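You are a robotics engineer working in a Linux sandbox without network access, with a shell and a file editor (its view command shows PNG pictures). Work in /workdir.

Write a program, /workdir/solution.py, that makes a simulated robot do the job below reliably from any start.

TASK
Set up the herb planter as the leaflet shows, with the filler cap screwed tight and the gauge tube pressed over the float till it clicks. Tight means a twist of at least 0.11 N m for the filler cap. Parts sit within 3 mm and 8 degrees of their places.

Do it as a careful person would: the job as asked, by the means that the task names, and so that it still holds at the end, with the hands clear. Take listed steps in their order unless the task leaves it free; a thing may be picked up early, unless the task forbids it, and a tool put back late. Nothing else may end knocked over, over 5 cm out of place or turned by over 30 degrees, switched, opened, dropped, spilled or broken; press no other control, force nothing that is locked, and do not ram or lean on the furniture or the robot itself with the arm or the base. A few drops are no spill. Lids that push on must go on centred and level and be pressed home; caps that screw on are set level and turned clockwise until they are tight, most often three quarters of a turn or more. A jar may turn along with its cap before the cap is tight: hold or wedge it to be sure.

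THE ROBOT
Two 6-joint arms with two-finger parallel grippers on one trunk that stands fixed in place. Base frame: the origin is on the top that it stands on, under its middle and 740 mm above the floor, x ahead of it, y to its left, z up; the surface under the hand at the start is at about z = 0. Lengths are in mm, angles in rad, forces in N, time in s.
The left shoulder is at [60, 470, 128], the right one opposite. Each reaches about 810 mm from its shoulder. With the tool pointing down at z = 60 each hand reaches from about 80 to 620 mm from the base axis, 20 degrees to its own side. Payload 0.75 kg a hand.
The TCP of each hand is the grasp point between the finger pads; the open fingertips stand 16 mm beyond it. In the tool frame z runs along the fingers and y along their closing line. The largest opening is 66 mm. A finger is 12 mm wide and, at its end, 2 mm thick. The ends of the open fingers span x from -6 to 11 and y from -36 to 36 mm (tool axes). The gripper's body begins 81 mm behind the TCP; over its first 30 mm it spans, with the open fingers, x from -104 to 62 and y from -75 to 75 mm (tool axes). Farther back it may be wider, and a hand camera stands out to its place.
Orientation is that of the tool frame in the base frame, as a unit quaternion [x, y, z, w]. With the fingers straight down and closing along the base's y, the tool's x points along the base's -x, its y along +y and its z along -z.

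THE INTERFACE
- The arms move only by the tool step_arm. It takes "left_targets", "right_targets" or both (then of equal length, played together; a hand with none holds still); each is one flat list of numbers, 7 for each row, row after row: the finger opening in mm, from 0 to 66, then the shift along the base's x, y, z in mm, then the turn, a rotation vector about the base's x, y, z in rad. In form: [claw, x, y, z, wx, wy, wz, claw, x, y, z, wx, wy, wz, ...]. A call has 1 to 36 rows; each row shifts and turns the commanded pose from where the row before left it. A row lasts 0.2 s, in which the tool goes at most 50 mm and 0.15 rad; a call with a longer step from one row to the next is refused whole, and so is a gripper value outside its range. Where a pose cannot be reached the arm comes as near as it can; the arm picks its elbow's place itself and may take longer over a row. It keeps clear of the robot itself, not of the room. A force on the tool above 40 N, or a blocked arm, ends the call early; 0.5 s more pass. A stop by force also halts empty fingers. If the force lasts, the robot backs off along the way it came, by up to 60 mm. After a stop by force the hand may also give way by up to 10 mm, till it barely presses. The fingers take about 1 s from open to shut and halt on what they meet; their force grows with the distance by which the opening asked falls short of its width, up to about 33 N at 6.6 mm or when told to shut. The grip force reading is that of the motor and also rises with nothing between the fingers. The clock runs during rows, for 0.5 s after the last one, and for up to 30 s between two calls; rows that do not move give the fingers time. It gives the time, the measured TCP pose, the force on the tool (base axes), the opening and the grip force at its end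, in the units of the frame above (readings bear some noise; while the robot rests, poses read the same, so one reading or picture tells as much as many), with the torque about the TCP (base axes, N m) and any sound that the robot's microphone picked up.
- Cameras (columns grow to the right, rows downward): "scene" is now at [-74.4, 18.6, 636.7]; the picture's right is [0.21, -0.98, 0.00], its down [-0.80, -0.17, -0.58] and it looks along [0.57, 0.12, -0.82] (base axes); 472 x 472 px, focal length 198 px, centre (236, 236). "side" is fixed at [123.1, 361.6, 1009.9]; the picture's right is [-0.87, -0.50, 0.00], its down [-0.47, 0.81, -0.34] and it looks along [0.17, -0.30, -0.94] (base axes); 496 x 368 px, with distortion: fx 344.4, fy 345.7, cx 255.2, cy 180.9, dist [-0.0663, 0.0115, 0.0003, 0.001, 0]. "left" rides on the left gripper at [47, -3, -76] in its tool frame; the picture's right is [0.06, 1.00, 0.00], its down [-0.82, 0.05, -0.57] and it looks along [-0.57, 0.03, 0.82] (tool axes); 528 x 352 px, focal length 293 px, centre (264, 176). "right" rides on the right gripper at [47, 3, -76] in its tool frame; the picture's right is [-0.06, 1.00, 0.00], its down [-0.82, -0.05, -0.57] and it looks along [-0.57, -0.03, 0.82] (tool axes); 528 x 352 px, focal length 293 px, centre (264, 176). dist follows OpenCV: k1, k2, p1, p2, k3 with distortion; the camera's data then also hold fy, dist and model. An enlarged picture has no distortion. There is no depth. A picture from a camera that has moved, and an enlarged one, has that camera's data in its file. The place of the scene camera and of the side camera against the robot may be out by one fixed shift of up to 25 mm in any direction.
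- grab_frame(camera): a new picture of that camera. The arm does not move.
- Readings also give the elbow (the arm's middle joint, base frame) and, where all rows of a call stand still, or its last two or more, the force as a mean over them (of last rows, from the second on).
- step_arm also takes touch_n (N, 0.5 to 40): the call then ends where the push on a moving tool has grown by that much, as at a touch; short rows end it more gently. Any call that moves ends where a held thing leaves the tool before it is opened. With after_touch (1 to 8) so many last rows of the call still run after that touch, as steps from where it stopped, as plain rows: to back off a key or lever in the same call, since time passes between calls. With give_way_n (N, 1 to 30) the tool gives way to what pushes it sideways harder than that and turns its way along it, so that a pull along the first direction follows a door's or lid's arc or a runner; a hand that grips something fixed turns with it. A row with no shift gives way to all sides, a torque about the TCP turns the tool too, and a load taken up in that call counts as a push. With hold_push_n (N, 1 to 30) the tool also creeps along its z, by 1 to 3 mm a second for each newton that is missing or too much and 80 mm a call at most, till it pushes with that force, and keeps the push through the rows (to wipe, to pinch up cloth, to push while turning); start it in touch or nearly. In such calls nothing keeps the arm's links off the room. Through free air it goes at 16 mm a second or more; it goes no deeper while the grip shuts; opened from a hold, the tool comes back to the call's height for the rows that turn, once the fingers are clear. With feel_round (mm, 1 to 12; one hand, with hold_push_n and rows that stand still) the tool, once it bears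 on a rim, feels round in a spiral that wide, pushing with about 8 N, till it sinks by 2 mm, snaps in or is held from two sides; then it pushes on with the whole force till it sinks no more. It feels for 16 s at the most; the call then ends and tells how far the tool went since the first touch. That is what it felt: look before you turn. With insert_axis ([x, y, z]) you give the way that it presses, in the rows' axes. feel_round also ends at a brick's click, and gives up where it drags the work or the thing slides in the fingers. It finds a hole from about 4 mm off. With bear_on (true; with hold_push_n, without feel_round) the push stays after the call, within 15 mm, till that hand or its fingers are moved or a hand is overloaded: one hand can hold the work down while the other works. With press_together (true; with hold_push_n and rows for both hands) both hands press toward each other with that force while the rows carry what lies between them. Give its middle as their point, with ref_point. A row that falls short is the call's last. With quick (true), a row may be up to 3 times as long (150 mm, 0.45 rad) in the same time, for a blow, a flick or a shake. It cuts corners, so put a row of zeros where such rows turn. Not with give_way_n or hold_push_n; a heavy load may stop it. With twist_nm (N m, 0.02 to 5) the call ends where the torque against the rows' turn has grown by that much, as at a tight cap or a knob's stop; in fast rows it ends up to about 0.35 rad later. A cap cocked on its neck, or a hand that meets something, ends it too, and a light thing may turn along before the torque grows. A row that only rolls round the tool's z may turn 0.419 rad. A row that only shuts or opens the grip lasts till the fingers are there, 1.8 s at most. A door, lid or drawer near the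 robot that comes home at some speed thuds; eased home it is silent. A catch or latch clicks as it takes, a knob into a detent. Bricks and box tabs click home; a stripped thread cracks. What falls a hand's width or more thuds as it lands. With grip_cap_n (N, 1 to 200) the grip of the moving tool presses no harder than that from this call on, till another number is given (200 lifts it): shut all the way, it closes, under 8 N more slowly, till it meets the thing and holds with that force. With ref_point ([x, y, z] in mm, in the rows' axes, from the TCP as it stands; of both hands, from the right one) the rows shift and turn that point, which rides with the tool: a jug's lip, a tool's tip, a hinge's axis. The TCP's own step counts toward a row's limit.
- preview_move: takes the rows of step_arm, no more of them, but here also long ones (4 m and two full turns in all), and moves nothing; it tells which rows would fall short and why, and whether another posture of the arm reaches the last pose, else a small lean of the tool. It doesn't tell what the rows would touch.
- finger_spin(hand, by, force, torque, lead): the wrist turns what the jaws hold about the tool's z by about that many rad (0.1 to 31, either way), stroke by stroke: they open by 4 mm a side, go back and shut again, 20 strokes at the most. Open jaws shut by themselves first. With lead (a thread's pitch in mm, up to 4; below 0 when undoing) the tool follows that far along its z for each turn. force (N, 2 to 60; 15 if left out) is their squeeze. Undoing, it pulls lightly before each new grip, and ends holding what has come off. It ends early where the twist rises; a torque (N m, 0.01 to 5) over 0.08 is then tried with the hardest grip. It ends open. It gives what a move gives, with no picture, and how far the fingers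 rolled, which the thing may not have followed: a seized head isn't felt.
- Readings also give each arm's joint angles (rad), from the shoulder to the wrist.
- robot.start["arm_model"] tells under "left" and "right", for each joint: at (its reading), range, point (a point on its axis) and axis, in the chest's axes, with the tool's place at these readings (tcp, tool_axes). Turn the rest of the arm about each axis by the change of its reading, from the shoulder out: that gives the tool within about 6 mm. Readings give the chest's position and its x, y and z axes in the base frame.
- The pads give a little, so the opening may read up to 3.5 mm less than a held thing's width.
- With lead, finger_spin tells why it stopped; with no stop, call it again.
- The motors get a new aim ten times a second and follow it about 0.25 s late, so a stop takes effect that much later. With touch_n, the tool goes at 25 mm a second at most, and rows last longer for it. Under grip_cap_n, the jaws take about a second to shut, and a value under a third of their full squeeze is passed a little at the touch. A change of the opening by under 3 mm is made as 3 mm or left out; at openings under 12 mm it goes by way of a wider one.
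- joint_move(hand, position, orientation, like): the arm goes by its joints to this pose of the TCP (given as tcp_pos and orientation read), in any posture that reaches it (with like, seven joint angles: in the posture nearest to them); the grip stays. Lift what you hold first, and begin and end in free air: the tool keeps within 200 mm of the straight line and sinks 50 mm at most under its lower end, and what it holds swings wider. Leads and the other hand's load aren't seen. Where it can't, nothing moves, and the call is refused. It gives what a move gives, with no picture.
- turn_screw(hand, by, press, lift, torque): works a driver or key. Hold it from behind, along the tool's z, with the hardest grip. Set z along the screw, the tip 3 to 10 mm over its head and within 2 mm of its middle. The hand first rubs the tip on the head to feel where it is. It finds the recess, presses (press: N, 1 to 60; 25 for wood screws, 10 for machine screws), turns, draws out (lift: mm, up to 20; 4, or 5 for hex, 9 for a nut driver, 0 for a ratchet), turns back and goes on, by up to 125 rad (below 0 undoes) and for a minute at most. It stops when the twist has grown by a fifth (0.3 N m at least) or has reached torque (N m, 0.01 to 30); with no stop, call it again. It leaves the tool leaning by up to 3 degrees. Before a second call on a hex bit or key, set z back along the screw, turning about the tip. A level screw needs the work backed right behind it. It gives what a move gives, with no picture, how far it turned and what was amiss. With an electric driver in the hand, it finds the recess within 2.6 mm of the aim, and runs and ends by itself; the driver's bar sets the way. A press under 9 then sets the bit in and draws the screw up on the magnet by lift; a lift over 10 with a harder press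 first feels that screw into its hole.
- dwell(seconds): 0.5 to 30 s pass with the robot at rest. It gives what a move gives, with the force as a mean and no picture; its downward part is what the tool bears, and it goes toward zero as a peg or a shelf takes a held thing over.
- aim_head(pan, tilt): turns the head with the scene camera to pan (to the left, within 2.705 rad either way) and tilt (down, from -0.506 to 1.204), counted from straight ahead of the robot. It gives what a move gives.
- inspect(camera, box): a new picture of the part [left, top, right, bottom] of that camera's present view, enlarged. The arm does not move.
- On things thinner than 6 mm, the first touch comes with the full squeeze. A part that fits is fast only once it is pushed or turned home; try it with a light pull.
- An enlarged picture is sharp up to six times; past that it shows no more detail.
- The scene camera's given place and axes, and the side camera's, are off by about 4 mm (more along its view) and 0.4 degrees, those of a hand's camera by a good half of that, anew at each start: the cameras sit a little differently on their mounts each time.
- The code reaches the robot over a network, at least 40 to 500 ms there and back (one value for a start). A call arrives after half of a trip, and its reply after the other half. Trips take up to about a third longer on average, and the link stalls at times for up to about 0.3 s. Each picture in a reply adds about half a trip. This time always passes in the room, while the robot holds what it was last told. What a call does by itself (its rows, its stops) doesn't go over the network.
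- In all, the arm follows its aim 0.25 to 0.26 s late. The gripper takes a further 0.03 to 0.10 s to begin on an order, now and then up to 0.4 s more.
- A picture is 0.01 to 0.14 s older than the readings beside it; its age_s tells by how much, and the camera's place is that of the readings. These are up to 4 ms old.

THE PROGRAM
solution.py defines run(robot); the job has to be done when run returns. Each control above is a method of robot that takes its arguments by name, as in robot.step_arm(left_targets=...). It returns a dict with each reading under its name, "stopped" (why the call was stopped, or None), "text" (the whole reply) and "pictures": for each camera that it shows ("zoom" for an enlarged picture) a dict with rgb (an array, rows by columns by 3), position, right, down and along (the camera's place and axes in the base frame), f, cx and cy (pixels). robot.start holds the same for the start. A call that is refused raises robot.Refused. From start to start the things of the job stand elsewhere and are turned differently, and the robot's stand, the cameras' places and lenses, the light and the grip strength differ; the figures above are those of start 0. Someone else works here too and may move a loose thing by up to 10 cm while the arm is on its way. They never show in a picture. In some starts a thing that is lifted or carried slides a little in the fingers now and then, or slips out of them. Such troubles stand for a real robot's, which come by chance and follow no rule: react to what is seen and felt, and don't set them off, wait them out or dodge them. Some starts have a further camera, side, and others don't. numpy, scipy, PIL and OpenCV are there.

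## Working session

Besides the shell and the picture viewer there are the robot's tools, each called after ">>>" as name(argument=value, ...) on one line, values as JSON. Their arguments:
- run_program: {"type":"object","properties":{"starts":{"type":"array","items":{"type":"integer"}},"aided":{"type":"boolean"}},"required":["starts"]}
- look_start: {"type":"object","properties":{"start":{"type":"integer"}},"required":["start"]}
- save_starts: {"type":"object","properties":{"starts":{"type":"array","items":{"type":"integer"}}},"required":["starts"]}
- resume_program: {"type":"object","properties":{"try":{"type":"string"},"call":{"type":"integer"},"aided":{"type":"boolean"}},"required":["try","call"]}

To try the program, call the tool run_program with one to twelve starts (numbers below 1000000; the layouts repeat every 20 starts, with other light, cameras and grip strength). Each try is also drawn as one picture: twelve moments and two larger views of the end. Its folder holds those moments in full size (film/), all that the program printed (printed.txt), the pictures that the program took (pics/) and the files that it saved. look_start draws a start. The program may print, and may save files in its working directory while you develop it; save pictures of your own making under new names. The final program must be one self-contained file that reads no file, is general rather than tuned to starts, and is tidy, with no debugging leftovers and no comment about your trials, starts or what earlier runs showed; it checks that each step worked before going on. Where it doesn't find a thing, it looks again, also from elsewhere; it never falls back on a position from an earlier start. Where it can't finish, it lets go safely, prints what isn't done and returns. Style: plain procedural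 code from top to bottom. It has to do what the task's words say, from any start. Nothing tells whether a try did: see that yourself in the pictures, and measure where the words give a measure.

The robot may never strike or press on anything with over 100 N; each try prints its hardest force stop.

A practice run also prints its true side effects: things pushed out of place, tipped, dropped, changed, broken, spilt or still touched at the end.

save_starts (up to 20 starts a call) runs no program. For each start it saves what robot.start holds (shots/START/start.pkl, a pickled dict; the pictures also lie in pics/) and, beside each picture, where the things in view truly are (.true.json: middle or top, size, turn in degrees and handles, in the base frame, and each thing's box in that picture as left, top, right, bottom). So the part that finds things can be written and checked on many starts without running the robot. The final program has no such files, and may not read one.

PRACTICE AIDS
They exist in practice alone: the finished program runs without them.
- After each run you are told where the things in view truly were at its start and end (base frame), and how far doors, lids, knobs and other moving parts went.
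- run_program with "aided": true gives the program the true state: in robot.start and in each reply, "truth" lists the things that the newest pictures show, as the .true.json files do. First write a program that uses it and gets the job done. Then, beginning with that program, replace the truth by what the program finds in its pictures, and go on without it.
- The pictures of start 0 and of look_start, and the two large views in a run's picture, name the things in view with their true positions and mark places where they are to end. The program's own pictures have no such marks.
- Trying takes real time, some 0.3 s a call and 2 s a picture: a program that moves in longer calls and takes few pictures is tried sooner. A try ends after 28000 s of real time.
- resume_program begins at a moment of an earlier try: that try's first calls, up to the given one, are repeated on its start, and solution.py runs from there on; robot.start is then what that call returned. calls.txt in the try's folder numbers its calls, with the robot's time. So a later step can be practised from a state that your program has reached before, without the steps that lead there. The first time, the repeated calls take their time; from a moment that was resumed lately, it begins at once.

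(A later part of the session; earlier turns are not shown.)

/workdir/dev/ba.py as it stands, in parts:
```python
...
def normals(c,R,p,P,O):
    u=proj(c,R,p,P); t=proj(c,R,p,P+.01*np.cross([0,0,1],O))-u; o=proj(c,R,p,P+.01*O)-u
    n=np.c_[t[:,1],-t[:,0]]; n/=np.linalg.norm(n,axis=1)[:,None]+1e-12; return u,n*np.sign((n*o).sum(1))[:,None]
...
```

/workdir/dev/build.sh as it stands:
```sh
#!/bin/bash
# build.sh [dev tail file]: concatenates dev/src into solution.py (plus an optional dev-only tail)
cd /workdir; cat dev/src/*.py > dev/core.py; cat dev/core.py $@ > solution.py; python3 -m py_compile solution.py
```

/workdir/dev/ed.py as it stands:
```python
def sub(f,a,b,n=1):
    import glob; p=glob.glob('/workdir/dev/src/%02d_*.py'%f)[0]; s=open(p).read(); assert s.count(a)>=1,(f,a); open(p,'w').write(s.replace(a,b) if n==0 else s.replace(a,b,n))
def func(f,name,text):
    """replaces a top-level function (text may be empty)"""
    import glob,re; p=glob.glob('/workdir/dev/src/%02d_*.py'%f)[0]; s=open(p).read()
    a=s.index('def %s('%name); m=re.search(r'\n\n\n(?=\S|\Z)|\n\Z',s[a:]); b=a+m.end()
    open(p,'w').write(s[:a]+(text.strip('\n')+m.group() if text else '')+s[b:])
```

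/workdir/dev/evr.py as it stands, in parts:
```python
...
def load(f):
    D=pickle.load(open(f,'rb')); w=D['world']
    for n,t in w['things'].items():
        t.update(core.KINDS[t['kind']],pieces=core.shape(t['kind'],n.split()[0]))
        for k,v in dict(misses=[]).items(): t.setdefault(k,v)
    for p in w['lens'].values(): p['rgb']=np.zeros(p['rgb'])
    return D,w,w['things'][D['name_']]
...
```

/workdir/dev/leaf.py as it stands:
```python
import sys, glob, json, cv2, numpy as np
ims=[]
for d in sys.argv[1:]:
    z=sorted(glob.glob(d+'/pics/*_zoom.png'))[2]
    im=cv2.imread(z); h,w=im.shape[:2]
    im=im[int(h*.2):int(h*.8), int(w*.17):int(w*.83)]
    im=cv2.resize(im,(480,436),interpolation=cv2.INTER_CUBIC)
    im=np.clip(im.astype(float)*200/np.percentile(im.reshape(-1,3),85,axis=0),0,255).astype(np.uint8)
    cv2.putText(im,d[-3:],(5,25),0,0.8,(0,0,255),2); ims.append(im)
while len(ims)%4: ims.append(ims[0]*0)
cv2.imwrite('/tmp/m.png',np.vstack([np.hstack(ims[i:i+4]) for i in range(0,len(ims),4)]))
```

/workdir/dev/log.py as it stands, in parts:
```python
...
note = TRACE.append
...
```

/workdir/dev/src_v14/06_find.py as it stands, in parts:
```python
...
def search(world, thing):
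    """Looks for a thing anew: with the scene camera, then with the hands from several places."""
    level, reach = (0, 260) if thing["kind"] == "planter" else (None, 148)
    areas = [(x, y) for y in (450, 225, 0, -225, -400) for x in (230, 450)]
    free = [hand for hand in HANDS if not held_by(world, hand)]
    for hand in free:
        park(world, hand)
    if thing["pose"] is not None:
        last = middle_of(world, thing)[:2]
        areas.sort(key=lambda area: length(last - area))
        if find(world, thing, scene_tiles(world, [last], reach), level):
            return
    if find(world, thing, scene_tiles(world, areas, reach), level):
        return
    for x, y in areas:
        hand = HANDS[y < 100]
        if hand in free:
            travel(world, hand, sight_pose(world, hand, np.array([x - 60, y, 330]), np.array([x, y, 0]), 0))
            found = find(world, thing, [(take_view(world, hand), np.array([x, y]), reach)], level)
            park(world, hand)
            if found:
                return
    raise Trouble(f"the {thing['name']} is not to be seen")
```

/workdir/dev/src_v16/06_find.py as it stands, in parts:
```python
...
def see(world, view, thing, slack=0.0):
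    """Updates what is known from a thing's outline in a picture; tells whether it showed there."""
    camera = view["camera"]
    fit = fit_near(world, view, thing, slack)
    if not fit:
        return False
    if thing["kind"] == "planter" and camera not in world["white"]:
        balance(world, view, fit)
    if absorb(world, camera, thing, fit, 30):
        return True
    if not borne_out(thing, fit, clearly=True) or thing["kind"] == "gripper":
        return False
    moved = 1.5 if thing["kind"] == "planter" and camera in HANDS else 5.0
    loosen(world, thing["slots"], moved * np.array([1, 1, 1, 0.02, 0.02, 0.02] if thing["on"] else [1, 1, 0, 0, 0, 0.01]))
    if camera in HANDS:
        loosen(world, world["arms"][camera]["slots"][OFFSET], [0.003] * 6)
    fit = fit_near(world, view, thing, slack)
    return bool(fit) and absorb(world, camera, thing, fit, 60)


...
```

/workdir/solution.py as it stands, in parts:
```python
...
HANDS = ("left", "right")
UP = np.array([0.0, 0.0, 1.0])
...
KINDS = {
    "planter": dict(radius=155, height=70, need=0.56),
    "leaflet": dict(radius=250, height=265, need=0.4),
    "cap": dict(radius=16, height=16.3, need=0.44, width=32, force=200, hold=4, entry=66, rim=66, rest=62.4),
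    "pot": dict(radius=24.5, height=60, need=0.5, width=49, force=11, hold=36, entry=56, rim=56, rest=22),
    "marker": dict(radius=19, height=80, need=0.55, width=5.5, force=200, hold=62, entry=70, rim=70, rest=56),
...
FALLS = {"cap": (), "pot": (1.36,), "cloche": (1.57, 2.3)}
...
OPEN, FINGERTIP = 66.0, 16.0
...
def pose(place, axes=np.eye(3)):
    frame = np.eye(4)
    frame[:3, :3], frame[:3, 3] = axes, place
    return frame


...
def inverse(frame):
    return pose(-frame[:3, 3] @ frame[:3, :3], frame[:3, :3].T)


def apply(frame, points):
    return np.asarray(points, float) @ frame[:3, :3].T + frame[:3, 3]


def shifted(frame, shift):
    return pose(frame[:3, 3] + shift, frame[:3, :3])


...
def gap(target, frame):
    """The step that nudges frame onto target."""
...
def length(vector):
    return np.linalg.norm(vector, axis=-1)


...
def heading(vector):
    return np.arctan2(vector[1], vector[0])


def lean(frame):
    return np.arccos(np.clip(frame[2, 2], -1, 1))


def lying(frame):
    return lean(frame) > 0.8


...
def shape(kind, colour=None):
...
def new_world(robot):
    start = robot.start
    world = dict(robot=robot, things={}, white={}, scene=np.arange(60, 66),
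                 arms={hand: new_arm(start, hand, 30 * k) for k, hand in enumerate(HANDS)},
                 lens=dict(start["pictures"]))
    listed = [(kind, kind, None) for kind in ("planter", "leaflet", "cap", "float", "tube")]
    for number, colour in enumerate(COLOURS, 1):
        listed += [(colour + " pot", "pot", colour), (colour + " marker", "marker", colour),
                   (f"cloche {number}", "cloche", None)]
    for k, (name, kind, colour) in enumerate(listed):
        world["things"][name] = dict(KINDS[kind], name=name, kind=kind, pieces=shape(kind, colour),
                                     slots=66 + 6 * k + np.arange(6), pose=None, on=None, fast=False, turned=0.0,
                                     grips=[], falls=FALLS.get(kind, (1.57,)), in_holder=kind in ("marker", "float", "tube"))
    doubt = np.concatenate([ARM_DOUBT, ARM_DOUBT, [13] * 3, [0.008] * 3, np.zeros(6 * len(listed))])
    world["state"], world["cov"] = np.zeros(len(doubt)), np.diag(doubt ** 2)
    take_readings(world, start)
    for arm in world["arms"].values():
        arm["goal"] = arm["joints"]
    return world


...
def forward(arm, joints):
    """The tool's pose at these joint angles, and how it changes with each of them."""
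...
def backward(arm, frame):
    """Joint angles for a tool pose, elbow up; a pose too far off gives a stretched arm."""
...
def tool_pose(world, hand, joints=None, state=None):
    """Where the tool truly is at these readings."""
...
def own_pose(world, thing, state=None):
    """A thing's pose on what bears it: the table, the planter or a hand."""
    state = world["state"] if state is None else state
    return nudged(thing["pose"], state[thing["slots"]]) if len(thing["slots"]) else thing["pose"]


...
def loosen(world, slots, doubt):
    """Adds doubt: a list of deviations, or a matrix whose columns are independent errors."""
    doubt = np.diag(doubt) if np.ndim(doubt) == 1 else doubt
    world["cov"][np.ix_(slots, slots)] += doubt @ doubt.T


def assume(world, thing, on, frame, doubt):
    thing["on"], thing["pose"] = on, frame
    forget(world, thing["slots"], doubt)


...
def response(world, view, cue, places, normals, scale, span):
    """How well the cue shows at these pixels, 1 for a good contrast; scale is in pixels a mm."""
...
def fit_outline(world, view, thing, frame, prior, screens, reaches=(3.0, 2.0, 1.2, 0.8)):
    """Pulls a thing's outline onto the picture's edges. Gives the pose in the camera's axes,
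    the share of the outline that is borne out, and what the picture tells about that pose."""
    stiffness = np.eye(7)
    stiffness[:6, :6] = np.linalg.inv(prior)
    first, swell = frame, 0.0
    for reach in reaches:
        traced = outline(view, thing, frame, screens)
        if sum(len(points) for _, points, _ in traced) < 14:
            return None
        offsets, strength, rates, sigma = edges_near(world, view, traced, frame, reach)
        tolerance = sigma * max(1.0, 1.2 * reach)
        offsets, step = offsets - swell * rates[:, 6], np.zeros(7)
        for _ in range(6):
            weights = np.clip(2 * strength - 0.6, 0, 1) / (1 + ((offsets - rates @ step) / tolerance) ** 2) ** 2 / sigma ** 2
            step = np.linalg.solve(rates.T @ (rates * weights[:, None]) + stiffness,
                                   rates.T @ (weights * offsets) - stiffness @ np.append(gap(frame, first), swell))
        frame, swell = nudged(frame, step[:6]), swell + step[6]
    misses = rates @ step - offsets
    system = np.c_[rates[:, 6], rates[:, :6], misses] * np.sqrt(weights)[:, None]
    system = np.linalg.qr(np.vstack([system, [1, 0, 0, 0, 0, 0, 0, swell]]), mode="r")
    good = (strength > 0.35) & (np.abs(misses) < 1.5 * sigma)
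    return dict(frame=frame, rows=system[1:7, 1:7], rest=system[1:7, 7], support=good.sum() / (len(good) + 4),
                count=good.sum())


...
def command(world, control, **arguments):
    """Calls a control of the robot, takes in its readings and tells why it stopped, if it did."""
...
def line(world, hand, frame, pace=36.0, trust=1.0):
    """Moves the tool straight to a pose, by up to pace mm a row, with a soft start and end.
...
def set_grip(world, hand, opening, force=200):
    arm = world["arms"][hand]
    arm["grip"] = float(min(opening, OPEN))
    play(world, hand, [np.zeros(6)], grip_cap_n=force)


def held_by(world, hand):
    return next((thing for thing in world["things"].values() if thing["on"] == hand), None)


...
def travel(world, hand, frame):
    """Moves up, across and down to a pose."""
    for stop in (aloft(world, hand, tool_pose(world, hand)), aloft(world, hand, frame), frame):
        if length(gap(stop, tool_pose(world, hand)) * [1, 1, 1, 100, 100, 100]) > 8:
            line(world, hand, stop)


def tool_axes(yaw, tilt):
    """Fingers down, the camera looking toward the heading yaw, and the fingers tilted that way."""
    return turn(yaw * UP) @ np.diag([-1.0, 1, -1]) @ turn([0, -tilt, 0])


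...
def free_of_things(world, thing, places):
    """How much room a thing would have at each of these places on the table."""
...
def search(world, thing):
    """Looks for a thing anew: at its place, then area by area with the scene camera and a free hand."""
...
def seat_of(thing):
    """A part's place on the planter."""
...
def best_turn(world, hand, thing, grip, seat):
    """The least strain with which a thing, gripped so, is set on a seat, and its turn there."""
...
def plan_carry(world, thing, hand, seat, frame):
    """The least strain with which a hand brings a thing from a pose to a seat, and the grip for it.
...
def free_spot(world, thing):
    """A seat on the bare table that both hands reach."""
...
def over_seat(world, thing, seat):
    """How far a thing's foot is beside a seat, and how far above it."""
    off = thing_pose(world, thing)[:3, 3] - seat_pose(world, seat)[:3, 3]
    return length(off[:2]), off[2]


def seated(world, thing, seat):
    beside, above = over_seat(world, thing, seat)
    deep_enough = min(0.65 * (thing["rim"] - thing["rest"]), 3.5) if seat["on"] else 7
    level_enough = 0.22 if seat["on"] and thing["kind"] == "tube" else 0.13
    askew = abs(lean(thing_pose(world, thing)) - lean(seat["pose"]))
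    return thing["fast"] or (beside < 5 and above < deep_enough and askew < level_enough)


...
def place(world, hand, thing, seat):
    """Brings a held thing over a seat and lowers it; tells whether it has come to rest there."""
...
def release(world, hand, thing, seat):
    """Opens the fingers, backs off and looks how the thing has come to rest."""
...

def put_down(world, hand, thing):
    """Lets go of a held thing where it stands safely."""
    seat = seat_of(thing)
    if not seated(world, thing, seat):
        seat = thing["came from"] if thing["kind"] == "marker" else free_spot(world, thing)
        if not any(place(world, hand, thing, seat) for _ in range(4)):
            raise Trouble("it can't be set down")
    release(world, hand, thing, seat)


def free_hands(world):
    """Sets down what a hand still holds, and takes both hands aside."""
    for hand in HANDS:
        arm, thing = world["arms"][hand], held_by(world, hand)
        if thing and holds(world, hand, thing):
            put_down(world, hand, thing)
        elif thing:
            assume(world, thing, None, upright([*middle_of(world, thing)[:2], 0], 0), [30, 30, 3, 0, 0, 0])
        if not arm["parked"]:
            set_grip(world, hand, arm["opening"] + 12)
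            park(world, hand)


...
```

```bash
cd /workdir && awk 'length>120 {print FILENAME":"FNR": "$0}' dev/src/*.py; cat dev/ed.py; cat > dev/unused.py <<'EOF'
import ast, re, collections
src=open('/workdir/solution.py').read(); tree=ast.parse(src)
names=collections.Counter(n.id for n in ast.walk(tree) if isinstance(n,ast.Name) and isinstance(n.ctx,ast.Load))
for n in tree.body:
    if isinstance(n,ast.FunctionDef):
        if not names[n.name] and n.name!='run': print('unused func',n.name)
        used={x.id for x in ast.walk(n) if isinstance(x,ast.Name) and isinstance(x.ctx,ast.Load)}
        for x in ast.walk(n):
            if isinstance(x,ast.Name) and isinstance(x.ctx,ast.Store) and x.id not in used and x.id!='_': print('unused var',n.name,x.id)
            if isinstance(x,ast.arg) and x.arg not in used: print('unused arg',n.name,x.arg)
    if isinstance(n,ast.Assign):
        for x in ast.walk(n):
            if isinstance(x,ast.Name) and isinstance(x.ctx,ast.Store) and not names[x.id]: print('unused const',x.id)
print('functions',sum(isinstance(n,ast.FunctionDef) for n in tree.body))
print([l for l in src.splitlines() if re.search(r'\b(start \d|trial|debug|truth|open\(|pickle|TODO)',l)])
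EOF
python3 dev/unused.py
```

```text
dev/src/03_state.py:43:                                      grips=[], falls=FALLS.get(kind, (1.57,)), in_holder=kind in ("marker", "float", "tube"))
dev/src/04_vision.py:109:     facing = np.abs((points * (eye - points))[:, :2].sum(1)) > 0.5 * length(points[:, :2]) * length((eye - points)[:, :2])
dev/src/04_vision.py:127:     """The solids, apart from the camera's own housing, that may hide a thing, each with the camera's pose in its axes."""
dev/src/04_vision.py:158:         scores += np.clip(response(world, view, cue, places, normals[::2], scale, max(1.5, step * scale)), -0.5, 1).sum(1)
dev/src/04_vision.py:210:             weights = np.clip(2 * strength - 0.6, 0, 1) / (1 + ((offsets - rates @ step) / tolerance) ** 2) ** 2 / sigma ** 2
dev/src/04_vision.py:224:     return bool(fit) and fit["support"] > thing["need"] + 0.12 * (clearly or fit.get("far", False)) and fit["count"] > 18
dev/src/05_motion.py:35:         stopped = command(world, "step_arm", **{hand + "_targets": np.ravel(rows[first:first + 36]).tolist()}, **options)
dev/src/05_motion.py:85:     path = [backward(arm, pose(begin[:3, 3] + share * step[:3], forward(arm, first + share * (last - first))[0][:3, :3]))
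dev/src/05_motion.py:95:         if length((apply(frame, point) - apply(here, point)) * [1, 1, 0.6]) < within and length(gap(frame, here)[3:]) < 0.02:
dev/src/06_find.py:34:     loosen(world, thing["slots"], moved * np.array([1, 1, 1, 0.02, 0.02, 0.02] if thing["on"] else [1, 1, 0, 0, 0, 0.01]))
dev/src/06_find.py:66:         shifts = cell[(free_of_things(world, thing, place + cell) > 3) & (np.abs((place + cell)[:, :2] - middle[:2]) < reach).all(1)]
dev/src/06_find.py:193:     areas = sorted(((x, y) for y in (450, 225, 0, -225, -400) for x in (230, 450)), key=lambda area: length(last - area))
dev/src/07_plan.py:37:         clear = min((local @ solid["planes"][:, :3].T + solid["planes"][:, 3]).max(1).min(initial=40) for solid in solids)
dev/src/07_plan.py:97:         tilts = lean(frame) - np.array((0.1, 0, 0.27, -0.23, 0.5, -0.5) if lying(seat["pose"]) else (0.62, 0.75, 0.5, 0.35))
dev/src/07_plan.py:141:             cost, grip, hand = min(((*plan_carry(world, thing, hand, stop, frame), hand) for hand in HANDS), key=lambda way: way[0])
dev/src/08_handle.py:136:         line(world, hand, shifted(tool_pose(world, hand), max(rim + 6 - over_seat(world, thing, seat)[1], 6) * UP), pace=8)
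def sub(f,a,b,n=1):
    import glob; p=glob.glob('/workdir/dev/src/%02d_*.py'%f)[0]; s=open(p).read(); assert s.count(a)>=1,(f,a); open(p,'w').write(s.replace(a,b) if n==0 else s.replace(a,b,n))
def func(f,name,text):
    """replaces a top-level function (text may be empty)"""
    import glob,re; p=glob.glob('/workdir/dev/src/%02d_*.py'%f)[0]; s=open(p).read()
    a=s.index('def %s('%name); m=re.search(r'\n\n\n(?=\S|\Z)|\n\Z',s[a:]); b=a+m.end()
    open(p,'w').write(s[:a]+(text.strip('\n')+m.group() if text else '')+s[b:])
functions 120
[]
```

```bash
cd /workdir && cat > dev/a.py <<'EOF'
import sys; sys.path.insert(0,'/workdir/dev')
from ed import *
sub(3, '''        world["things"][name] = dict(KINDS[kind], name=name, kind=kind, pieces=shape(kind, colour),
                                     slots=66 + 6 * k + np.arange(6), pose=None, on=None, fast=False, turned=0.0,
                                     grips=[], falls=FALLS.get(kind, (1.57,)), in_holder=kind in ("marker", "float", "tube"))
''', '''        world["things"][name] = dict(
            KINDS[kind], name=name, kind=kind, pieces=shape(kind, colour), falls=FALLS.get(kind, (1.57,)),
            slots=66 + 6 * k + np.arange(6), pose=None, on=None, in_holder=kind in ("marker", "float", "tube"),
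            fast=False, turned=0.0, grips=[])
''')
sub(4, '''    facing = np.abs((points * (eye - points))[:, :2].sum(1)) > 0.5 * length(points[:, :2]) * length((eye - points)[:, :2])
    roles = np.array([part["role"] for part in parts])[owner]
    keep &= (facing | (roles != "ring")) & (((eye - points)[:, 2] > 0.2 * length(eye - points)) | (roles != "hole"))
''', '''    rays = eye - points
    facing = np.abs((points * rays)[:, :2].sum(1)) > 0.5 * length(points[:, :2]) * length(rays[:, :2])
    roles = np.array([part["role"] for part in parts])[owner]
    keep &= (facing | (roles != "ring")) & ((rays[:, 2] > 0.2 * length(rays)) | (roles != "hole"))
''')
sub(4, '''    """The solids, apart from the camera's own housing, that may hide a thing, each with the camera's pose in its axes."""''',
'''    """The solids that may hide a thing, each with the camera's pose in its axes; not the camera's own housing."""''')
sub(4, '''        scores += np.clip(response(world, view, cue, places, normals[::2], scale, max(1.5, step * scale)), -0.5, 1).sum(1)
''', '''        values = response(world, view, cue, places, normals[::2], scale, max(1.5, step * scale))
        scores += np.clip(values, -0.5, 1).sum(1)
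''')
sub(4, '''        tolerance = sigma * max(1.0, 1.2 * reach)
''', '''        tolerance, trust = sigma * max(1.0, 1.2 * reach), np.clip(2 * strength - 0.6, 0, 1)
''')
sub(4, '''weights = np.clip(2 * strength - 0.6, 0, 1) / (1 +''', '''weights = trust / (1 +''')
sub(4, '''    return bool(fit) and fit["support"] > thing["need"] + 0.12 * (clearly or fit.get("far", False)) and fit["count"] > 18
''', '''    if not fit:
        return False
    return fit["count"] > 18 and fit["support"] > thing["need"] + 0.12 * (clearly or fit.get("far", False))
''')
sub(5, '''        stopped = command(world, "step_arm", **{hand + "_targets": np.ravel(rows[first:first + 36]).tolist()}, **options)
''', '''        targets = {hand + "_targets": np.ravel(rows[first:first + 36]).tolist()}
        stopped = command(world, "step_arm", **targets, **options)
''')
sub(5, '''    path = [backward(arm, pose(begin[:3, 3] + share * step[:3], forward(arm, first + share * (last - first))[0][:3, :3]))
            for share in np.cumsum(speeds) / speeds.sum()]
''', '''    path = []
    for share in np.cumsum(speeds) / speeds.sum():
        axes = forward(arm, first + share * (last - first))[0][:3, :3]
        path.append(backward(arm, pose(begin[:3, 3] + share * step[:3], axes)))
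''')
sub(5, '''        if length((apply(frame, point) - apply(here, point)) * [1, 1, 0.6]) < within and length(gap(frame, here)[3:]) < 0.02:
''', '''        miss = (apply(frame, point) - apply(here, point)) * [1, 1, 0.6]
        if length(miss) < within and length(gap(frame, here)[3:]) < 0.02:
''')
sub(6, '''    loosen(world, thing["slots"], moved * np.array([1, 1, 1, 0.02, 0.02, 0.02] if thing["on"] else [1, 1, 0, 0, 0, 0.01]))
''', '''    freedom = [1, 1, 1, 0.02, 0.02, 0.02] if thing["on"] else [1, 1, 0, 0, 0, 0.01]
    loosen(world, thing["slots"], moved * np.array(freedom))
''')
sub(6, '''        shifts = cell[(free_of_things(world, thing, place + cell) > 3) & (np.abs((place + cell)[:, :2] - middle[:2]) < reach).all(1)]
''', '''        inside = (np.abs((place + cell)[:, :2] - middle[:2]) < reach).all(1)
        shifts = cell[inside & (free_of_things(world, thing, place + cell) > 3)]
''')
sub(6, '''    areas = sorted(((x, y) for y in (450, 225, 0, -225, -400) for x in (230, 450)), key=lambda area: length(last - area))
''', '''    areas = [(x, y) for y in (450, 225, 0, -225, -400) for x in (230, 450)]
    areas.sort(key=lambda area: length(last - area))
''')
sub(7, '''        clear = min((local @ solid["planes"][:, :3].T + solid["planes"][:, 3]).max(1).min(initial=40) for solid in solids)
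        clear = min(clear, apply(frame, corners)[:, 2].min() - 20)
''', '''        clear = apply(frame, corners)[:, 2].min() - 20
        for solid in solids:
            clear = (local @ solid["planes"][:, :3].T + solid["planes"][:, 3]).max(1).min(initial=clear)
''')
sub(7, '''        tilts = lean(frame) - np.array((0.1, 0, 0.27, -0.23, 0.5, -0.5) if lying(seat["pose"]) else (0.62, 0.75, 0.5, 0.35))
''', '''        slants = (0.1, 0, 0.27, -0.23, 0.5, -0.5) if lying(seat["pose"]) else (0.62, 0.75, 0.5, 0.35)
        tilts = lean(frame) - np.array(slants)
''')
sub(7, '''            cost, grip, hand = min(((*plan_carry(world, thing, hand, stop, frame), hand) for hand in HANDS), key=lambda way: way[0])
''', '''            ways = [(*plan_carry(world, thing, hand, stop, frame), hand) for hand in HANDS]
            cost, grip, hand = min(ways, key=lambda way: way[0])
''')
sub(8, '''        line(world, hand, shifted(tool_pose(world, hand), max(rim + 6 - over_seat(world, thing, seat)[1], 6) * UP), pace=8)
''', '''        back = max(rim + 6 - over_seat(world, thing, seat)[1], 6)
        line(world, hand, shifted(tool_pose(world, hand), back * UP), pace=8)
''')
func(8, "put_down", '''
def lay_down(world, hand, thing):
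    """Lowers a held thing onto the bare table, however it hangs in the fingers, and opens them."""
    spot = free_spot(world, thing)["pose"][:3, 3]
    frame = pose(spot, tool_axes(heading(spot - world["arms"][hand]["shoulder"]), 0.15))
    lowest = min(apply(frame @ own_pose(world, thing), part["corners"])[:, 2].min() for part in thing["pieces"])
    frame = shifted(frame, (max(-lowest, FINGERTIP) + 2) * UP)
    travel(world, hand, shifted(frame, 20 * UP))
    line(world, hand, frame, pace=4)
    set_grip(world, hand, OPEN)


def put_down(world, hand, thing):
    """Lets go of a held thing where it stands safely; failing that, lays it on the table."""
    seat = seat_of(thing)
    resting = seated(world, thing, seat)
    if not resting:
        seat = thing["came from"] if thing["kind"] == "marker" else free_spot(world, thing)
        cost, _ = best_turn(world, hand, thing, inverse(own_pose(world, thing)), seat)
        resting = cost < np.inf and any(place(world, hand, thing, seat) for _ in range(4))
    if resting:
        release(world, hand, thing, seat)
    else:
        lay_down(world, hand, thing)
''')
sub(8, '''        elif thing:
            assume(''', '''        if held_by(world, hand):
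            assume(''')
EOF
python3 dev/a.py && dev/build.sh && awk 'length>120' solution.py | wc -l && python3 dev/unused.py; cat dev/t7.py
```

```text
0
functions 121
[]

# ---- dev only: lets parts fall, to practise picking them up again
def job(robot):
    import random
    say = print; globals()["print"] = lambda *a: note("\n%d >> %s" % (len(robot.log), " ".join(map(str, a))))
    world = new_world(robot); survey(world)
    for hand in HANDS: calibrate(world, hand)
    rng = random.Random(int(robot.start["pictures"]["scene"]["rgb"].sum())); oplace = place; dropped = set()
    def place2(world, hand, thing, seat):
        if thing["name"] in dropped: return oplace(world, hand, thing, seat)
        dropped.add(thing["name"]); P = thing_pose(world, thing)[:3, 3]
        for _ in range(20):
            d = rng.uniform(0, 1) * (seat_pose(world, seat)[:3, 3] - P) * [1, 1, 0]
            if free_of_things(world, thing, (P + d)[None])[0] > 45: break
        else: d = 0 * d
        line(world, hand, aloft(world, hand, tool_pose(world, hand)))
        f = shifted(tool_pose(world, hand), d); line(world, hand, aloft(world, hand, f))
        if thing["kind"] in ("pot", "cloche"):
            line(world, hand, aloft(world, hand, f @ pose((0, 0, 0), turn([0, -0.6, 0]))))
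        line(world, hand, shifted(tool_pose(world, hand), -25 * UP))
        set_grip(world, hand, OPEN); note("\n%d >> DROP %s" % (len(robot.log), thing["name"])); raise Trouble("dropped")
    globals()["place"] = place2
    for name in ("orange pot", "blue pot", "blue marker", "cloche 1", "cloche 2", "float", "tube"):
        try: install(world, world["things"][name])
        except Trouble as t:
            say("GIVE UP", name)
            try: free_hands(world)
            except Trouble as t:
                for hand in HANDS: set_grip(world, hand, OPEN)
                free_hands(world)
    free_hands(world)
```

```bash
cd /workdir && cat > dev/t9.py <<'EOF'

# ---- dev only: whole job, but some parts are first laid down by the last-resort path
whole = job
def job(robot):
    say = print; globals()["print"] = lambda *a: (note("\n%d >> %s" % (len(robot.log), " ".join(map(str, a)))), "Not done" in str(a) and say(*a))
    oplace, olay, laid = place, lay_down, set()
    def place2(world, hand, thing, seat):
        if thing["name"] in laid or thing["name"] not in ("cap", "blue pot", "blue marker", "cloche 2", "float", "tube"): return oplace(world, hand, thing, seat)
        return False
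    def lay2(world, hand, thing):
        laid.add(thing["name"]); note("\n%d >> LAY %s" % (len(robot.log), thing["name"])); olay(world, hand, thing)
    globals().update(place=place2, lay_down=lay2)
    whole(robot)
EOF
dev/build.sh dev/log.py dev/t9.py; cp -r dev/src dev/src_v22
```

```text
(no output)
```

>>> run_program(starts=[200,201,202,203,204,205,206,207], aided=true)

```text
start 200: the program ran to its end; ended at 1487 s after 916 calls; force stops 0; side effects: none; picture: runs/028_start200/film.png
truly, at the start (base frame, mm): herb planter middle [397.0, 97.0, 35.0], turned 109.0 degrees; orange basil pot middle [358.0, 384.0, 35.0], turned -90.0 degrees; orange basil marker middle [272.0, 478.0, 45.0], turned -90.0 degrees; small cloche middle [464.0, -181.0, 37.0], turned -98.0 degrees; blue parsley pot middle [273.0, 383.0, 35.0], turned -90.0 degrees; blue parsley marker middle [442.0, 480.0, 45.0], turned -90.0 degrees; small cloche middle [380.0, -169.0, 37.0], turned -98.0 degrees; yellow chives pot middle [443.0, 385.0, 35.0], turned -90.0 degrees; yellow chives marker middle [357.0, 479.0, 45.0], turned -90.0 degrees; small cloche middle [296.0, -157.0, 37.0], turned -98.0 degrees; red-tipped float middle [366.0, -263.0, 35.0], turned -98.0 degrees; gauge tube middle [450.0, -275.0, 38.0], turned -98.0 degrees; filler cap middle [282.0, -251.0, 13.0], turned -98.0 degrees; grey parts tray middle [374.0, -209.0, 8.0], turned -98.0 degrees; grey parts tray middle [358.0, 424.0, 10.0], turned -90.0 degrees
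truly, at the end (base frame, mm): herb planter middle [396.0, 98.0, 35.0], turned 110.0 degrees; orange basil pot middle [446.0, 4.0, 52.0], turned -146.0 degrees; orange basil marker middle [396.0, -14.0, 96.0], turned 110.0 degrees; small cloche middle [399.0, 136.0, 88.0], turned -38.0 degrees; blue parsley pot middle [423.0, 69.0, 52.0], turned -82.0 degrees; blue parsley marker middle [372.0, 52.0, 96.0], turned 109.0 degrees; small cloche middle [446.0, 4.0, 88.0], turned -48.0 degrees; yellow chives pot middle [398.0, 136.0, 52.0], turned -68.0 degrees; yellow chives marker middle [349.0, 118.0, 96.0], turned -70.0 degrees; small cloche middle [423.0, 69.0, 88.0], turned -49.0 degrees; red-tipped float middle [331.0, 191.0, 74.0], turned -28.0 degrees; gauge tube middle [331.0, 191.0, 89.0], turned -11.0 degrees; filler cap middle [383.0, 210.0, 65.0], turned 26.0 degrees; grey parts tray middle [356.0, 424.0, 10.0], turned -89.0 degrees; grey parts tray middle [374.0, -209.0, 8.0], turned -98.0 degrees

start 201: the program ran to its end; ended at 1683 s after 922 calls; force stops 0; side effects: none; picture: runs/028_start201/film.png
truly, at the start (base frame, mm): herb planter middle [370.0, 114.0, 35.0], turned -96.0 degrees; orange basil pot middle [368.0, 365.0, 35.0], turned -84.0 degrees; orange basil marker middle [273.0, 450.0, 45.0], turned -84.0 degrees; small cloche middle [458.0, -167.0, 37.0], turned -94.0 degrees; blue parsley pot middle [284.0, 356.0, 35.0], turned -84.0 degrees; blue parsley marker middle [442.0, 469.0, 45.0], turned -84.0 degrees; small cloche middle [373.0, -161.0, 37.0], turned -94.0 degrees; yellow chives pot middle [453.0, 374.0, 35.0], turned -84.0 degrees; yellow chives marker middle [358.0, 460.0, 45.0],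 turned -84.0 degrees; small cloche middle [289.0, -155.0, 37.0], turned -94.0 degrees; red-tipped float middle [367.0, -256.0, 35.0], turned -94.0 degrees; gauge tube middle [452.0, -261.0, 38.0], turned -94.0 degrees; filler cap middle [282.0, -250.0, 13.0], turned -94.0 degrees; grey parts tray middle [371.0, -201.0, 8.0], turned -94.0 degrees; grey parts tray middle [364.0, 405.0, 10.0], turned -84.0 degrees
truly, at the end (base frame, mm): herb planter middle [370.0, 114.0, 35.0], turned -96.0 degrees; orange basil pot middle [364.0, 220.0, 52.0], turned -73.0 degrees; orange basil marker middle [417.0, 215.0, 96.0], turned -96.0 degrees; small cloche middle [365.0, 220.0, 88.0], turned -13.0 degrees; blue parsley pot middle [357.0, 151.0, 52.0], turned -95.0 degrees; blue parsley marker middle [410.0, 145.0, 96.0], turned -96.0 degrees; small cloche middle [349.0, 82.0, 88.0], turned -36.0 degrees; yellow chives pot middle [350.0, 82.0, 52.0], turned -87.0 degrees; yellow chives marker middle [403.0, 76.0, 96.0], turned -96.0 degrees; small cloche middle [358.0, 151.0, 88.0], turned -43.0 degrees; red-tipped float middle [387.0, 2.0, 74.0], turned -84.0 degrees; gauge tube middle [387.0, 2.0, 89.0], turned -16.0 degrees; filler cap middle [332.0, 8.0, 65.0], turned -91.0 degrees; grey parts tray middle [370.0, -201.0, 8.0], turned -94.0 degrees; grey parts tray middle [362.0, 405.0, 10.0], turned -84.0 degrees

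start 202: the program ran to its end; ended at 1354 s after 850 calls; force stops 0; side effects: none; picture: runs/028_start202/film.png
truly, at the start (base frame, mm): herb planter middle [363.0, 149.0, 35.0], turned 163.0 degrees; orange basil pot middle [364.0, 344.0, 35.0], turned -93.0 degrees; orange basil marker middle [284.0, 444.0, 45.0], turned -93.0 degrees; small cloche middle [467.0, -176.0, 37.0], turned -91.0 degrees; blue parsley pot middle [279.0, 349.0, 35.0], turned -93.0 degrees; blue parsley marker middle [453.0, 435.0, 45.0], turned -93.0 degrees; small cloche middle [382.0, -174.0, 37.0], turned -91.0 degrees; yellow chives pot middle [448.0, 340.0, 35.0], turned -93.0 degrees; yellow chives marker middle [369.0, 439.0, 45.0], turned -93.0 degrees; small cloche middle [297.0, -172.0, 37.0], turned -91.0 degrees; red-tipped float middle [380.0, -269.0, 35.0], turned -91.0 degrees; gauge tube middle [465.0, -271.0, 38.0], turned -91.0 degrees; filler cap middle [295.0, -267.0, 13.0], turned -91.0 degrees; grey parts tray middle [381.0, -214.0, 8.0], turned -91.0 degrees; planter leaflet middle [630.0, 100.0, 133.0], turned -90.0 degrees; grey parts tray middle [366.0, 384.0, 10.0], turned -93.0 degrees
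truly, at the end (base frame, mm): herb planter middle [366.0, 158.0, 35.0], turned 159.0 degrees; orange basil pot middle [470.0, 135.0, 52.0], turned -115.0 degrees; orange basil marker middle [451.0, 86.0, 96.0], turned -21.0 degrees; small cloche middle [338.0, 185.0, 88.0], turned -14.0 degrees; blue parsley pot middle [405.0, 160.0, 52.0], turned -109.0 degrees; blue parsley marker middle [386.0, 111.0, 96.0], turned -21.0 degrees; small cloche middle [470.0, 135.0, 88.0], turned -26.0 degrees; yellow chives pot middle [339.0, 185.0, 52.0], turned -107.0 degrees; yellow chives marker middle [321.0, 135.0, 96.0], turned -21.0 degrees; small cloche middle [406.0, 160.0, 88.0], turned -16.0 degrees; red-tipped float middle [253.0, 170.0, 74.0], turned -38.0 degrees; gauge tube middle [253.0, 170.0, 89.0], turned -17.0 degrees; filler cap middle [273.0, 221.0, 65.0], turned -5.0 degrees; grey parts tray middle [381.0, -214.0, 8.0], turned -91.0 degrees; grey parts tray middle [365.0, 384.0, 10.0], turned -93.0 degrees

start 203: the program ran to its end; ended at 1654 s after 980 calls; force stops 0; side effects: none; picture: runs/028_start203/film.png
truly, at the start (base frame, mm): herb planter middle [387.0, 110.0, 35.0], turned -98.0 degrees; orange basil pot middle [368.0, 348.0, 35.0], turned -92.0 degrees; orange basil marker middle [286.0, 446.0, 45.0], turned -92.0 degrees; small cloche middle [445.0, -150.0, 37.0], turned -90.0 degrees; blue parsley pot middle [283.0, 351.0, 35.0], turned -92.0 degrees; blue parsley marker middle [456.0, 440.0, 45.0], turned -92.0 degrees; small cloche middle [360.0, -150.0, 37.0], turned -90.0 degrees; yellow chives pot middle [453.0, 345.0, 35.0], turned -92.0 degrees; yellow chives marker middle [371.0, 443.0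, 45.0], turned -92.0 degrees; small cloche middle [275.0, -150.0, 37.0], turned -90.0 degrees; red-tipped float middle [360.0, -245.0, 35.0], turned -90.0 degrees; gauge tube middle [445.0, -245.0, 38.0], turned -90.0 degrees; filler cap middle [275.0, -245.0, 13.0], turned -90.0 degrees; grey parts tray middle [360.0, -190.0, 8.0], turned -90.0 degrees; planter leaflet middle [621.0, 138.0, 133.0], turned -88.0 degrees; grey parts tray middle [369.0, 388.0, 10.0], turned -92.0 degrees
truly, at the end (base frame, mm): herb planter middle [385.0, 111.0, 35.0], turned -99.0 degrees; orange basil pot middle [386.0, 216.0, 52.0], turned -86.0 degrees; orange basil marker middle [438.0, 208.0, 96.0], turned -99.0 degrees; small cloche middle [385.0, 216.0, 88.0], turned -18.0 degrees; blue parsley pot middle [376.0, 148.0, 52.0], turned -93.0 degrees; blue parsley marker middle [428.0, 139.0, 96.0], turned 81.0 degrees; small cloche middle [364.0, 79.0, 88.0], turned -42.0 degrees; yellow chives pot middle [364.0, 79.0, 52.0], turned -99.0 degrees; yellow chives marker middle [417.0, 70.0, 96.0], turned 81.0 degrees; small cloche middle [376.0, 148.0, 88.0], turned -70.0 degrees; red-tipped float middle [397.0, -2.0, 74.0], turned 107.0 degrees; gauge tube middle [397.0, -2.0, 89.0], turned -114.0 degrees; filler cap middle [343.0, 6.0, 65.0], turned -102.0 degrees; grey parts tray middle [359.0, -191.0, 8.0], turned -90.0 degrees; grey parts tray middle [367.0, 389.0, 10.0], turned -92.0 degrees

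start 204: the program ran to its end; ended at 1355 s after 911 calls; force stops 0; side effects: none; picture: runs/028_start204/film.png
truly, at the start (base frame, mm): herb planter middle [296.0, 159.0, 35.0], turned -162.0 degrees; orange basil pot middle [358.0, 359.0, 35.0], turned -88.0 degrees; orange basil marker middle [270.0, 451.0, 45.0], turned -88.0 degrees; small cloche middle [445.0, -150.0, 37.0], turned -90.0 degrees; blue parsley pot middle [273.0, 356.0, 35.0], turned -88.0 degrees; blue parsley marker middle [440.0, 457.0, 45.0], turned -88.0 degrees; small cloche middle [360.0, -150.0, 37.0], turned -90.0 degrees; yellow chives pot middle [443.0, 362.0, 35.0], turned -88.0 degrees; yellow chives marker middle [355.0, 454.0, 45.0], turned -88.0 degrees; small cloche middle [275.0, -150.0, 37.0], turned -90.0 degrees; red-tipped float middle [360.0, -245.0, 35.0], turned -90.0 degrees; gauge tube middle [445.0, -245.0, 38.0], turned -90.0 degrees; filler cap middle [275.0, -245.0, 13.0], turned -90.0 degrees; grey parts tray middle [360.0, -190.0, 8.0], turned -90.0 degrees; planter leaflet middle [615.0, 164.0, 133.0], turned -88.0 degrees; grey parts tray middle [357.0, 399.0, 10.0], turned -88.0 degrees
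truly, at the end (base frame, mm): herb planter middle [296.0, 160.0, 35.0], turned -162.0 degrees; orange basil pot middle [392.0, 206.0, 52.0], turned -94.0 degrees; orange basil marker middle [408.0, 157.0, 96.0], turned 18.0 degrees; small cloche middle [326.0, 186.0, 88.0], turned -17.0 degrees; blue parsley pot middle [326.0, 186.0, 52.0], turned -74.0 degrees; blue parsley marker middle [342.0, 134.0, 96.0], turned 18.0 degrees; small cloche middle [258.0, 165.0, 88.0], turned -47.0 degrees; yellow chives pot middle [259.0, 164.0, 52.0], turned -72.0 degrees; yellow chives marker middle [274.0, 114.0, 96.0], turned 18.0 degrees; small cloche middle [391.0, 206.0, 88.0], turned -41.0 degrees; red-tipped float middle [200.0, 99.0, 74.0], turned 65.0 degrees; gauge tube middle [200.0, 99.0, 89.0], turned 3.0 degrees; filler cap middle [184.0, 151.0, 65.0], turned 2.0 degrees; grey parts tray middle [360.0, -191.0, 8.0], turned -90.0 degrees; grey parts tray middle [355.0, 399.0, 10.0], turned -88.0 degrees

start 205: the program ran to its end; ended at 1319 s after 887 calls; force stops 0; side effects: none; picture: runs/028_start205/film.png
truly, at the start (base frame, mm): herb planter middle [291.0, 128.0, 35.0], turned -7.0 degrees; orange basil pot middle [365.0, 345.0, 35.0], turned -93.0 degrees; orange basil marker middle [286.0, 445.0, 45.0], turned -93.0 degrees; small cloche middle [445.0, -150.0, 37.0], turned -90.0 degrees; blue parsley pot middle [280.0, 350.0, 35.0], turned -93.0 degrees; blue parsley marker middle [455.0, 436.0, 45.0], turned -93.0 degrees; small cloche middle [360.0, -150.0, 37.0], turned -90.0 degrees; yellow chives pot middle [450.0, 341.0, 35.0], turned -93.0 degrees; yellow chives marker middle [370.0, 440.0, 45.0], turned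 -93.0 degrees; small cloche middle [275.0, -150.0, 37.0], turned -90.0 degrees; red-tipped float middle [360.0, -245.0, 35.0], turned -90.0 degrees; gauge tube middle [445.0, -245.0, 38.0], turned -90.0 degrees; filler cap middle [275.0, -245.0, 13.0], turned -90.0 degrees; grey parts tray middle [360.0, -190.0, 8.0], turned -90.0 degrees; planter leaflet middle [630.0, 104.0, 133.0], turned -90.0 degrees; grey parts tray middle [367.0, 385.0, 10.0], turned -93.0 degrees
truly, at the end (base frame, mm): herb planter middle [293.0, 130.0, 35.0], turned -6.0 degrees; orange basil pot middle [187.0, 127.0, 52.0], turned -105.0 degrees; orange basil marker middle [192.0, 179.0, 96.0], turned -6.0 degrees; small cloche middle [187.0, 127.0, 88.0], turned -51.0 degrees; blue parsley pot middle [257.0, 118.0, 52.0], turned -92.0 degrees; blue parsley marker middle [263.0, 171.0, 96.0], turned -6.0 degrees; small cloche middle [326.0, 110.0, 88.0], turned -48.0 degrees; yellow chives pot middle [326.0, 110.0, 52.0], turned -101.0 degrees; yellow chives marker middle [332.0, 164.0, 96.0], turned -6.0 degrees; small cloche middle [257.0, 118.0, 88.0], turned -71.0 degrees; red-tipped float middle [406.0, 147.0, 74.0], turned -9.0 degrees; gauge tube middle [406.0, 147.0, 89.0], turned -34.0 degrees; filler cap middle [400.0, 93.0, 65.0], turned -21.0 degrees; grey parts tray middle [360.0, -190.0, 8.0], turned -90.0 degrees; grey parts tray middle [366.0, 385.0, 10.0], turned -93.0 degrees

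start 206: the program ran to its end; ended at 1547 s after 859 calls; force stops 0; side effects: none; picture: runs/028_start206/film.png
truly, at the start (base frame, mm): herb planter middle [348.0, 116.0, 35.0], turned -86.0 degrees; orange basil pot middle [363.0, 376.0, 35.0], turned -95.0 degrees; orange basil marker middle [287.0, 478.0, 45.0], turned -95.0 degrees; small cloche middle [465.0, -197.0, 37.0], turned -95.0 degrees; blue parsley pot middle [278.0, 384.0, 35.0], turned -95.0 degrees; blue parsley marker middle [456.0, 462.0, 45.0], turned -95.0 degrees; small cloche middle [380.0, -188.0, 37.0], turned -95.0 degrees; yellow chives pot middle [447.0, 368.0, 35.0], turned -95.0 degrees; yellow chives marker middle [372.0, 470.0, 45.0], turned -95.0 degrees; small cloche middle [295.0, -180.0, 37.0], turned -95.0 degrees; red-tipped float middle [371.0, -283.0, 35.0], turned -95.0 degrees; gauge tube middle [456.0, -291.0, 38.0], turned -95.0 degrees; filler cap middle [286.0, -275.0, 13.0], turned -95.0 degrees; grey parts tray middle [376.0, -228.0, 8.0], turned -95.0 degrees; grey parts tray middle [366.0, 415.0, 10.0], turned -95.0 degrees
truly, at the end (base frame, mm): herb planter middle [340.0, 119.0, 35.0], turned -89.0 degrees; orange basil pot middle [322.0, 223.0, 52.0], turned -84.0 degrees; orange basil marker middle [375.0, 225.0, 96.0], turned 91.0 degrees; small cloche middle [324.0, 153.0, 88.0], turned -11.0 degrees; blue parsley pot middle [323.0, 153.0, 52.0], turned -90.0 degrees; blue parsley marker middle [377.0, 155.0, 96.0], turned 91.0 degrees; small cloche middle [322.0, 223.0, 88.0], turned -26.0 degrees; yellow chives pot middle [324.0, 84.0, 52.0], turned -91.0 degrees; yellow chives marker middle [375.0, 85.0,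 96.0], turned 91.0 degrees; small cloche middle [324.0, 85.0, 88.0], turned -61.0 degrees; red-tipped float middle [370.0, 9.0, 74.0], turned -3.0 degrees; gauge tube middle [370.0, 9.0, 89.0], turned -36.0 degrees; filler cap middle [315.0, 9.0, 65.0], turned 1.0 degrees; grey parts tray middle [375.0, -229.0, 8.0], turned -96.0 degrees; grey parts tray middle [365.0, 416.0, 10.0], turned -95.0 degrees

start 207: the program ran to its end; ended at 1409 s after 872 calls; force stops 0; side effects: none; picture: runs/028_start207/film.png
truly, at the start (base frame, mm): herb planter middle [293.0, 181.0, 35.0], turned -2.0 degrees; orange basil pot middle [360.0, 358.0, 35.0], turned -89.0 degrees; orange basil marker middle [273.0, 451.0, 45.0], turned -89.0 degrees; small cloche middle [445.0, -150.0, 37.0], turned -90.0 degrees; blue parsley pot middle [275.0, 356.0, 35.0], turned -89.0 degrees; blue parsley marker middle [443.0, 455.0, 45.0], turned -89.0 degrees; small cloche middle [360.0, -150.0, 37.0], turned -90.0 degrees; yellow chives pot middle [445.0, 360.0, 35.0], turned -89.0 degrees; yellow chives marker middle [358.0, 453.0, 45.0], turned -89.0 degrees; small cloche middle [275.0, -150.0, 37.0], turned -90.0 degrees; red-tipped float middle [360.0, -245.0, 35.0], turned -90.0 degrees; gauge tube middle [445.0, -245.0, 38.0], turned -90.0 degrees; filler cap middle [275.0, -245.0, 13.0], turned -90.0 degrees; grey parts tray middle [360.0, -190.0, 8.0], turned -90.0 degrees; planter leaflet middle [610.0, 122.0, 133.0], turned -89.0 degrees; grey parts tray middle [359.0, 398.0, 10.0], turned -89.0 degrees
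truly, at the end (base frame, mm): herb planter middle [293.0, 180.0, 35.0], turned -2.0 degrees; orange basil pot middle [187.0, 167.0, 52.0], turned -107.0 degrees; orange basil marker middle [189.0, 220.0, 96.0], turned -3.0 degrees; small cloche middle [187.0, 166.0, 88.0], turned -43.0 degrees; blue parsley pot middle [258.0, 165.0, 52.0], turned -99.0 degrees; blue parsley marker middle [259.0, 218.0, 96.0], turned -2.0 degrees; small cloche middle [328.0, 162.0, 88.0], turned -33.0 degrees; yellow chives pot middle [327.0, 162.0, 52.0], turned -85.0 degrees; yellow chives marker middle [329.0, 216.0, 96.0], turned -2.0 degrees; small cloche middle [258.0, 165.0, 88.0], turned -55.0 degrees; red-tipped float middle [404.0, 204.0, 74.0], turned -7.0 degrees; gauge tube middle [404.0, 205.0, 89.0], turned 13.0 degrees; filler cap middle [401.0, 150.0, 65.0], turned 6.0 degrees; grey parts tray middle [360.0, -190.0, 8.0], turned -90.0 degrees; grey parts tray middle [357.0, 398.0, 10.0], turned -88.0 degrees
```

```bash
cd /workdir && dev/build.sh && cat > dev/fin.py <<'EOF'
import pickle, glob, sys, numpy as np
B=(-105,-35,35); worst={}
for d in sorted(sum((glob.glob(a) for a in sys.argv[1:]),[])):
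    L=pickle.load(open(d+'/log.pkl','rb'))['log']
    T=[r['truth'] for n,k,r in L if not isinstance(r,str) and k.get('camera')=='scene' and r.get('truth') and len(r['truth'])>=13][-1]
    pl=[x for x in T if x['name']=='herb planter'][0]
    P,Q,N=[],[],[]
    for x in T:
        k=x['name'].split()[-1]
        seats={'pot':[(b,-16) for b in B],'cloche':[(b,-16) for b in B],'marker':[(b,37) for b in B],'cap':[(110,-26)],'float':[(110,29)],'tube':[(110,29)]}.get(k)
        if not seats: continue
        if k in('pot','marker'): seats=[seats[['orange','blue','yellow'].index(x['name'].split()[0])]]
        z=(complex(*x['centre'][:2])-complex(*pl['centre'][:2]))*np.exp(-1j*np.radians(pl['yaw']))
        s=min((complex(*s) for s in seats),key=lambda s:abs(s-z)); P.append(z); Q.append(s); N.append((k,x['tilt']))
    P,Q=np.array(P),np.array(Q)
    if np.abs(P-Q).max()>20: print(d,'not complete'); continue
    r=np.vdot(P-P.mean(),Q-Q.mean()); e=np.abs((P-P.mean())*r/abs(r)+Q.mean()-Q)
    for (k,t),v in zip(N,e): worst.setdefault(k,[]).append((v,t))
for k,v in worst.items(): v=np.array(v); print(k,len(v),'offset max %.1f mean %.1f  tilt max %.0f'%(v[:,0].max(),v[:,0].mean(),v[:,1].max()))
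EOF
python3 dev/fin.py 'runs/028_*' 'runs/024_*' 'runs/023_*' 'runs/021_*'; grep -h ">>" runs/028_*/trace.txt | sed 's/^[0-9]* //' | sort | uniq -c | sort -rn; grep -c "not here" runs/028_*/trace.txt; python3 dev/leaf.py runs/028_*
```

```text
runs/021_start135 not complete
runs/021_start138 not complete
runs/023_start162 not complete
runs/023_start171 not complete
runs/024_start171 not complete
pot 117 offset max 1.3 mean 0.6  tilt max 0
marker 117 offset max 2.5 mean 0.6  tilt max 4
cloche 117 offset max 1.9 mean 0.9  tilt max 0
float 39 offset max 1.2 mean 0.5  tilt max 0
tube 39 offset max 0.9 mean 0.4  tilt max 0
cap 39 offset max 1.0 mean 0.4  tilt max 0
      8 >> tube: it does not go down into its place
      8 >> float: it does not go down into its place
      8 >> cloche 2: it does not go down into its place
      8 >> cap: it does not go down into its place
      8 >> blue pot: it does not go down into its place
      8 >> blue marker: it does not go down into its place
      8 >> LAY tube
      8 >> LAY float
      8 >> LAY cloche 2
      8 >> LAY cap
      8 >> LAY blue pot
      8 >> LAY blue marker
      2 >> blue marker: it is not where it was
      1 >> float: it is not in the fingers
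      1 >> cap: it is not where it was
      1 >> blue pot: it is not where it was
runs/028_start200/trace.txt:1
runs/028_start201/trace.txt:0
runs/028_start202/trace.txt:0
runs/028_start203/trace.txt:0
runs/028_start204/trace.txt:0
runs/028_start205/trace.txt:0
runs/028_start206/trace.txt:0
runs/028_start207/trace.txt:0
```

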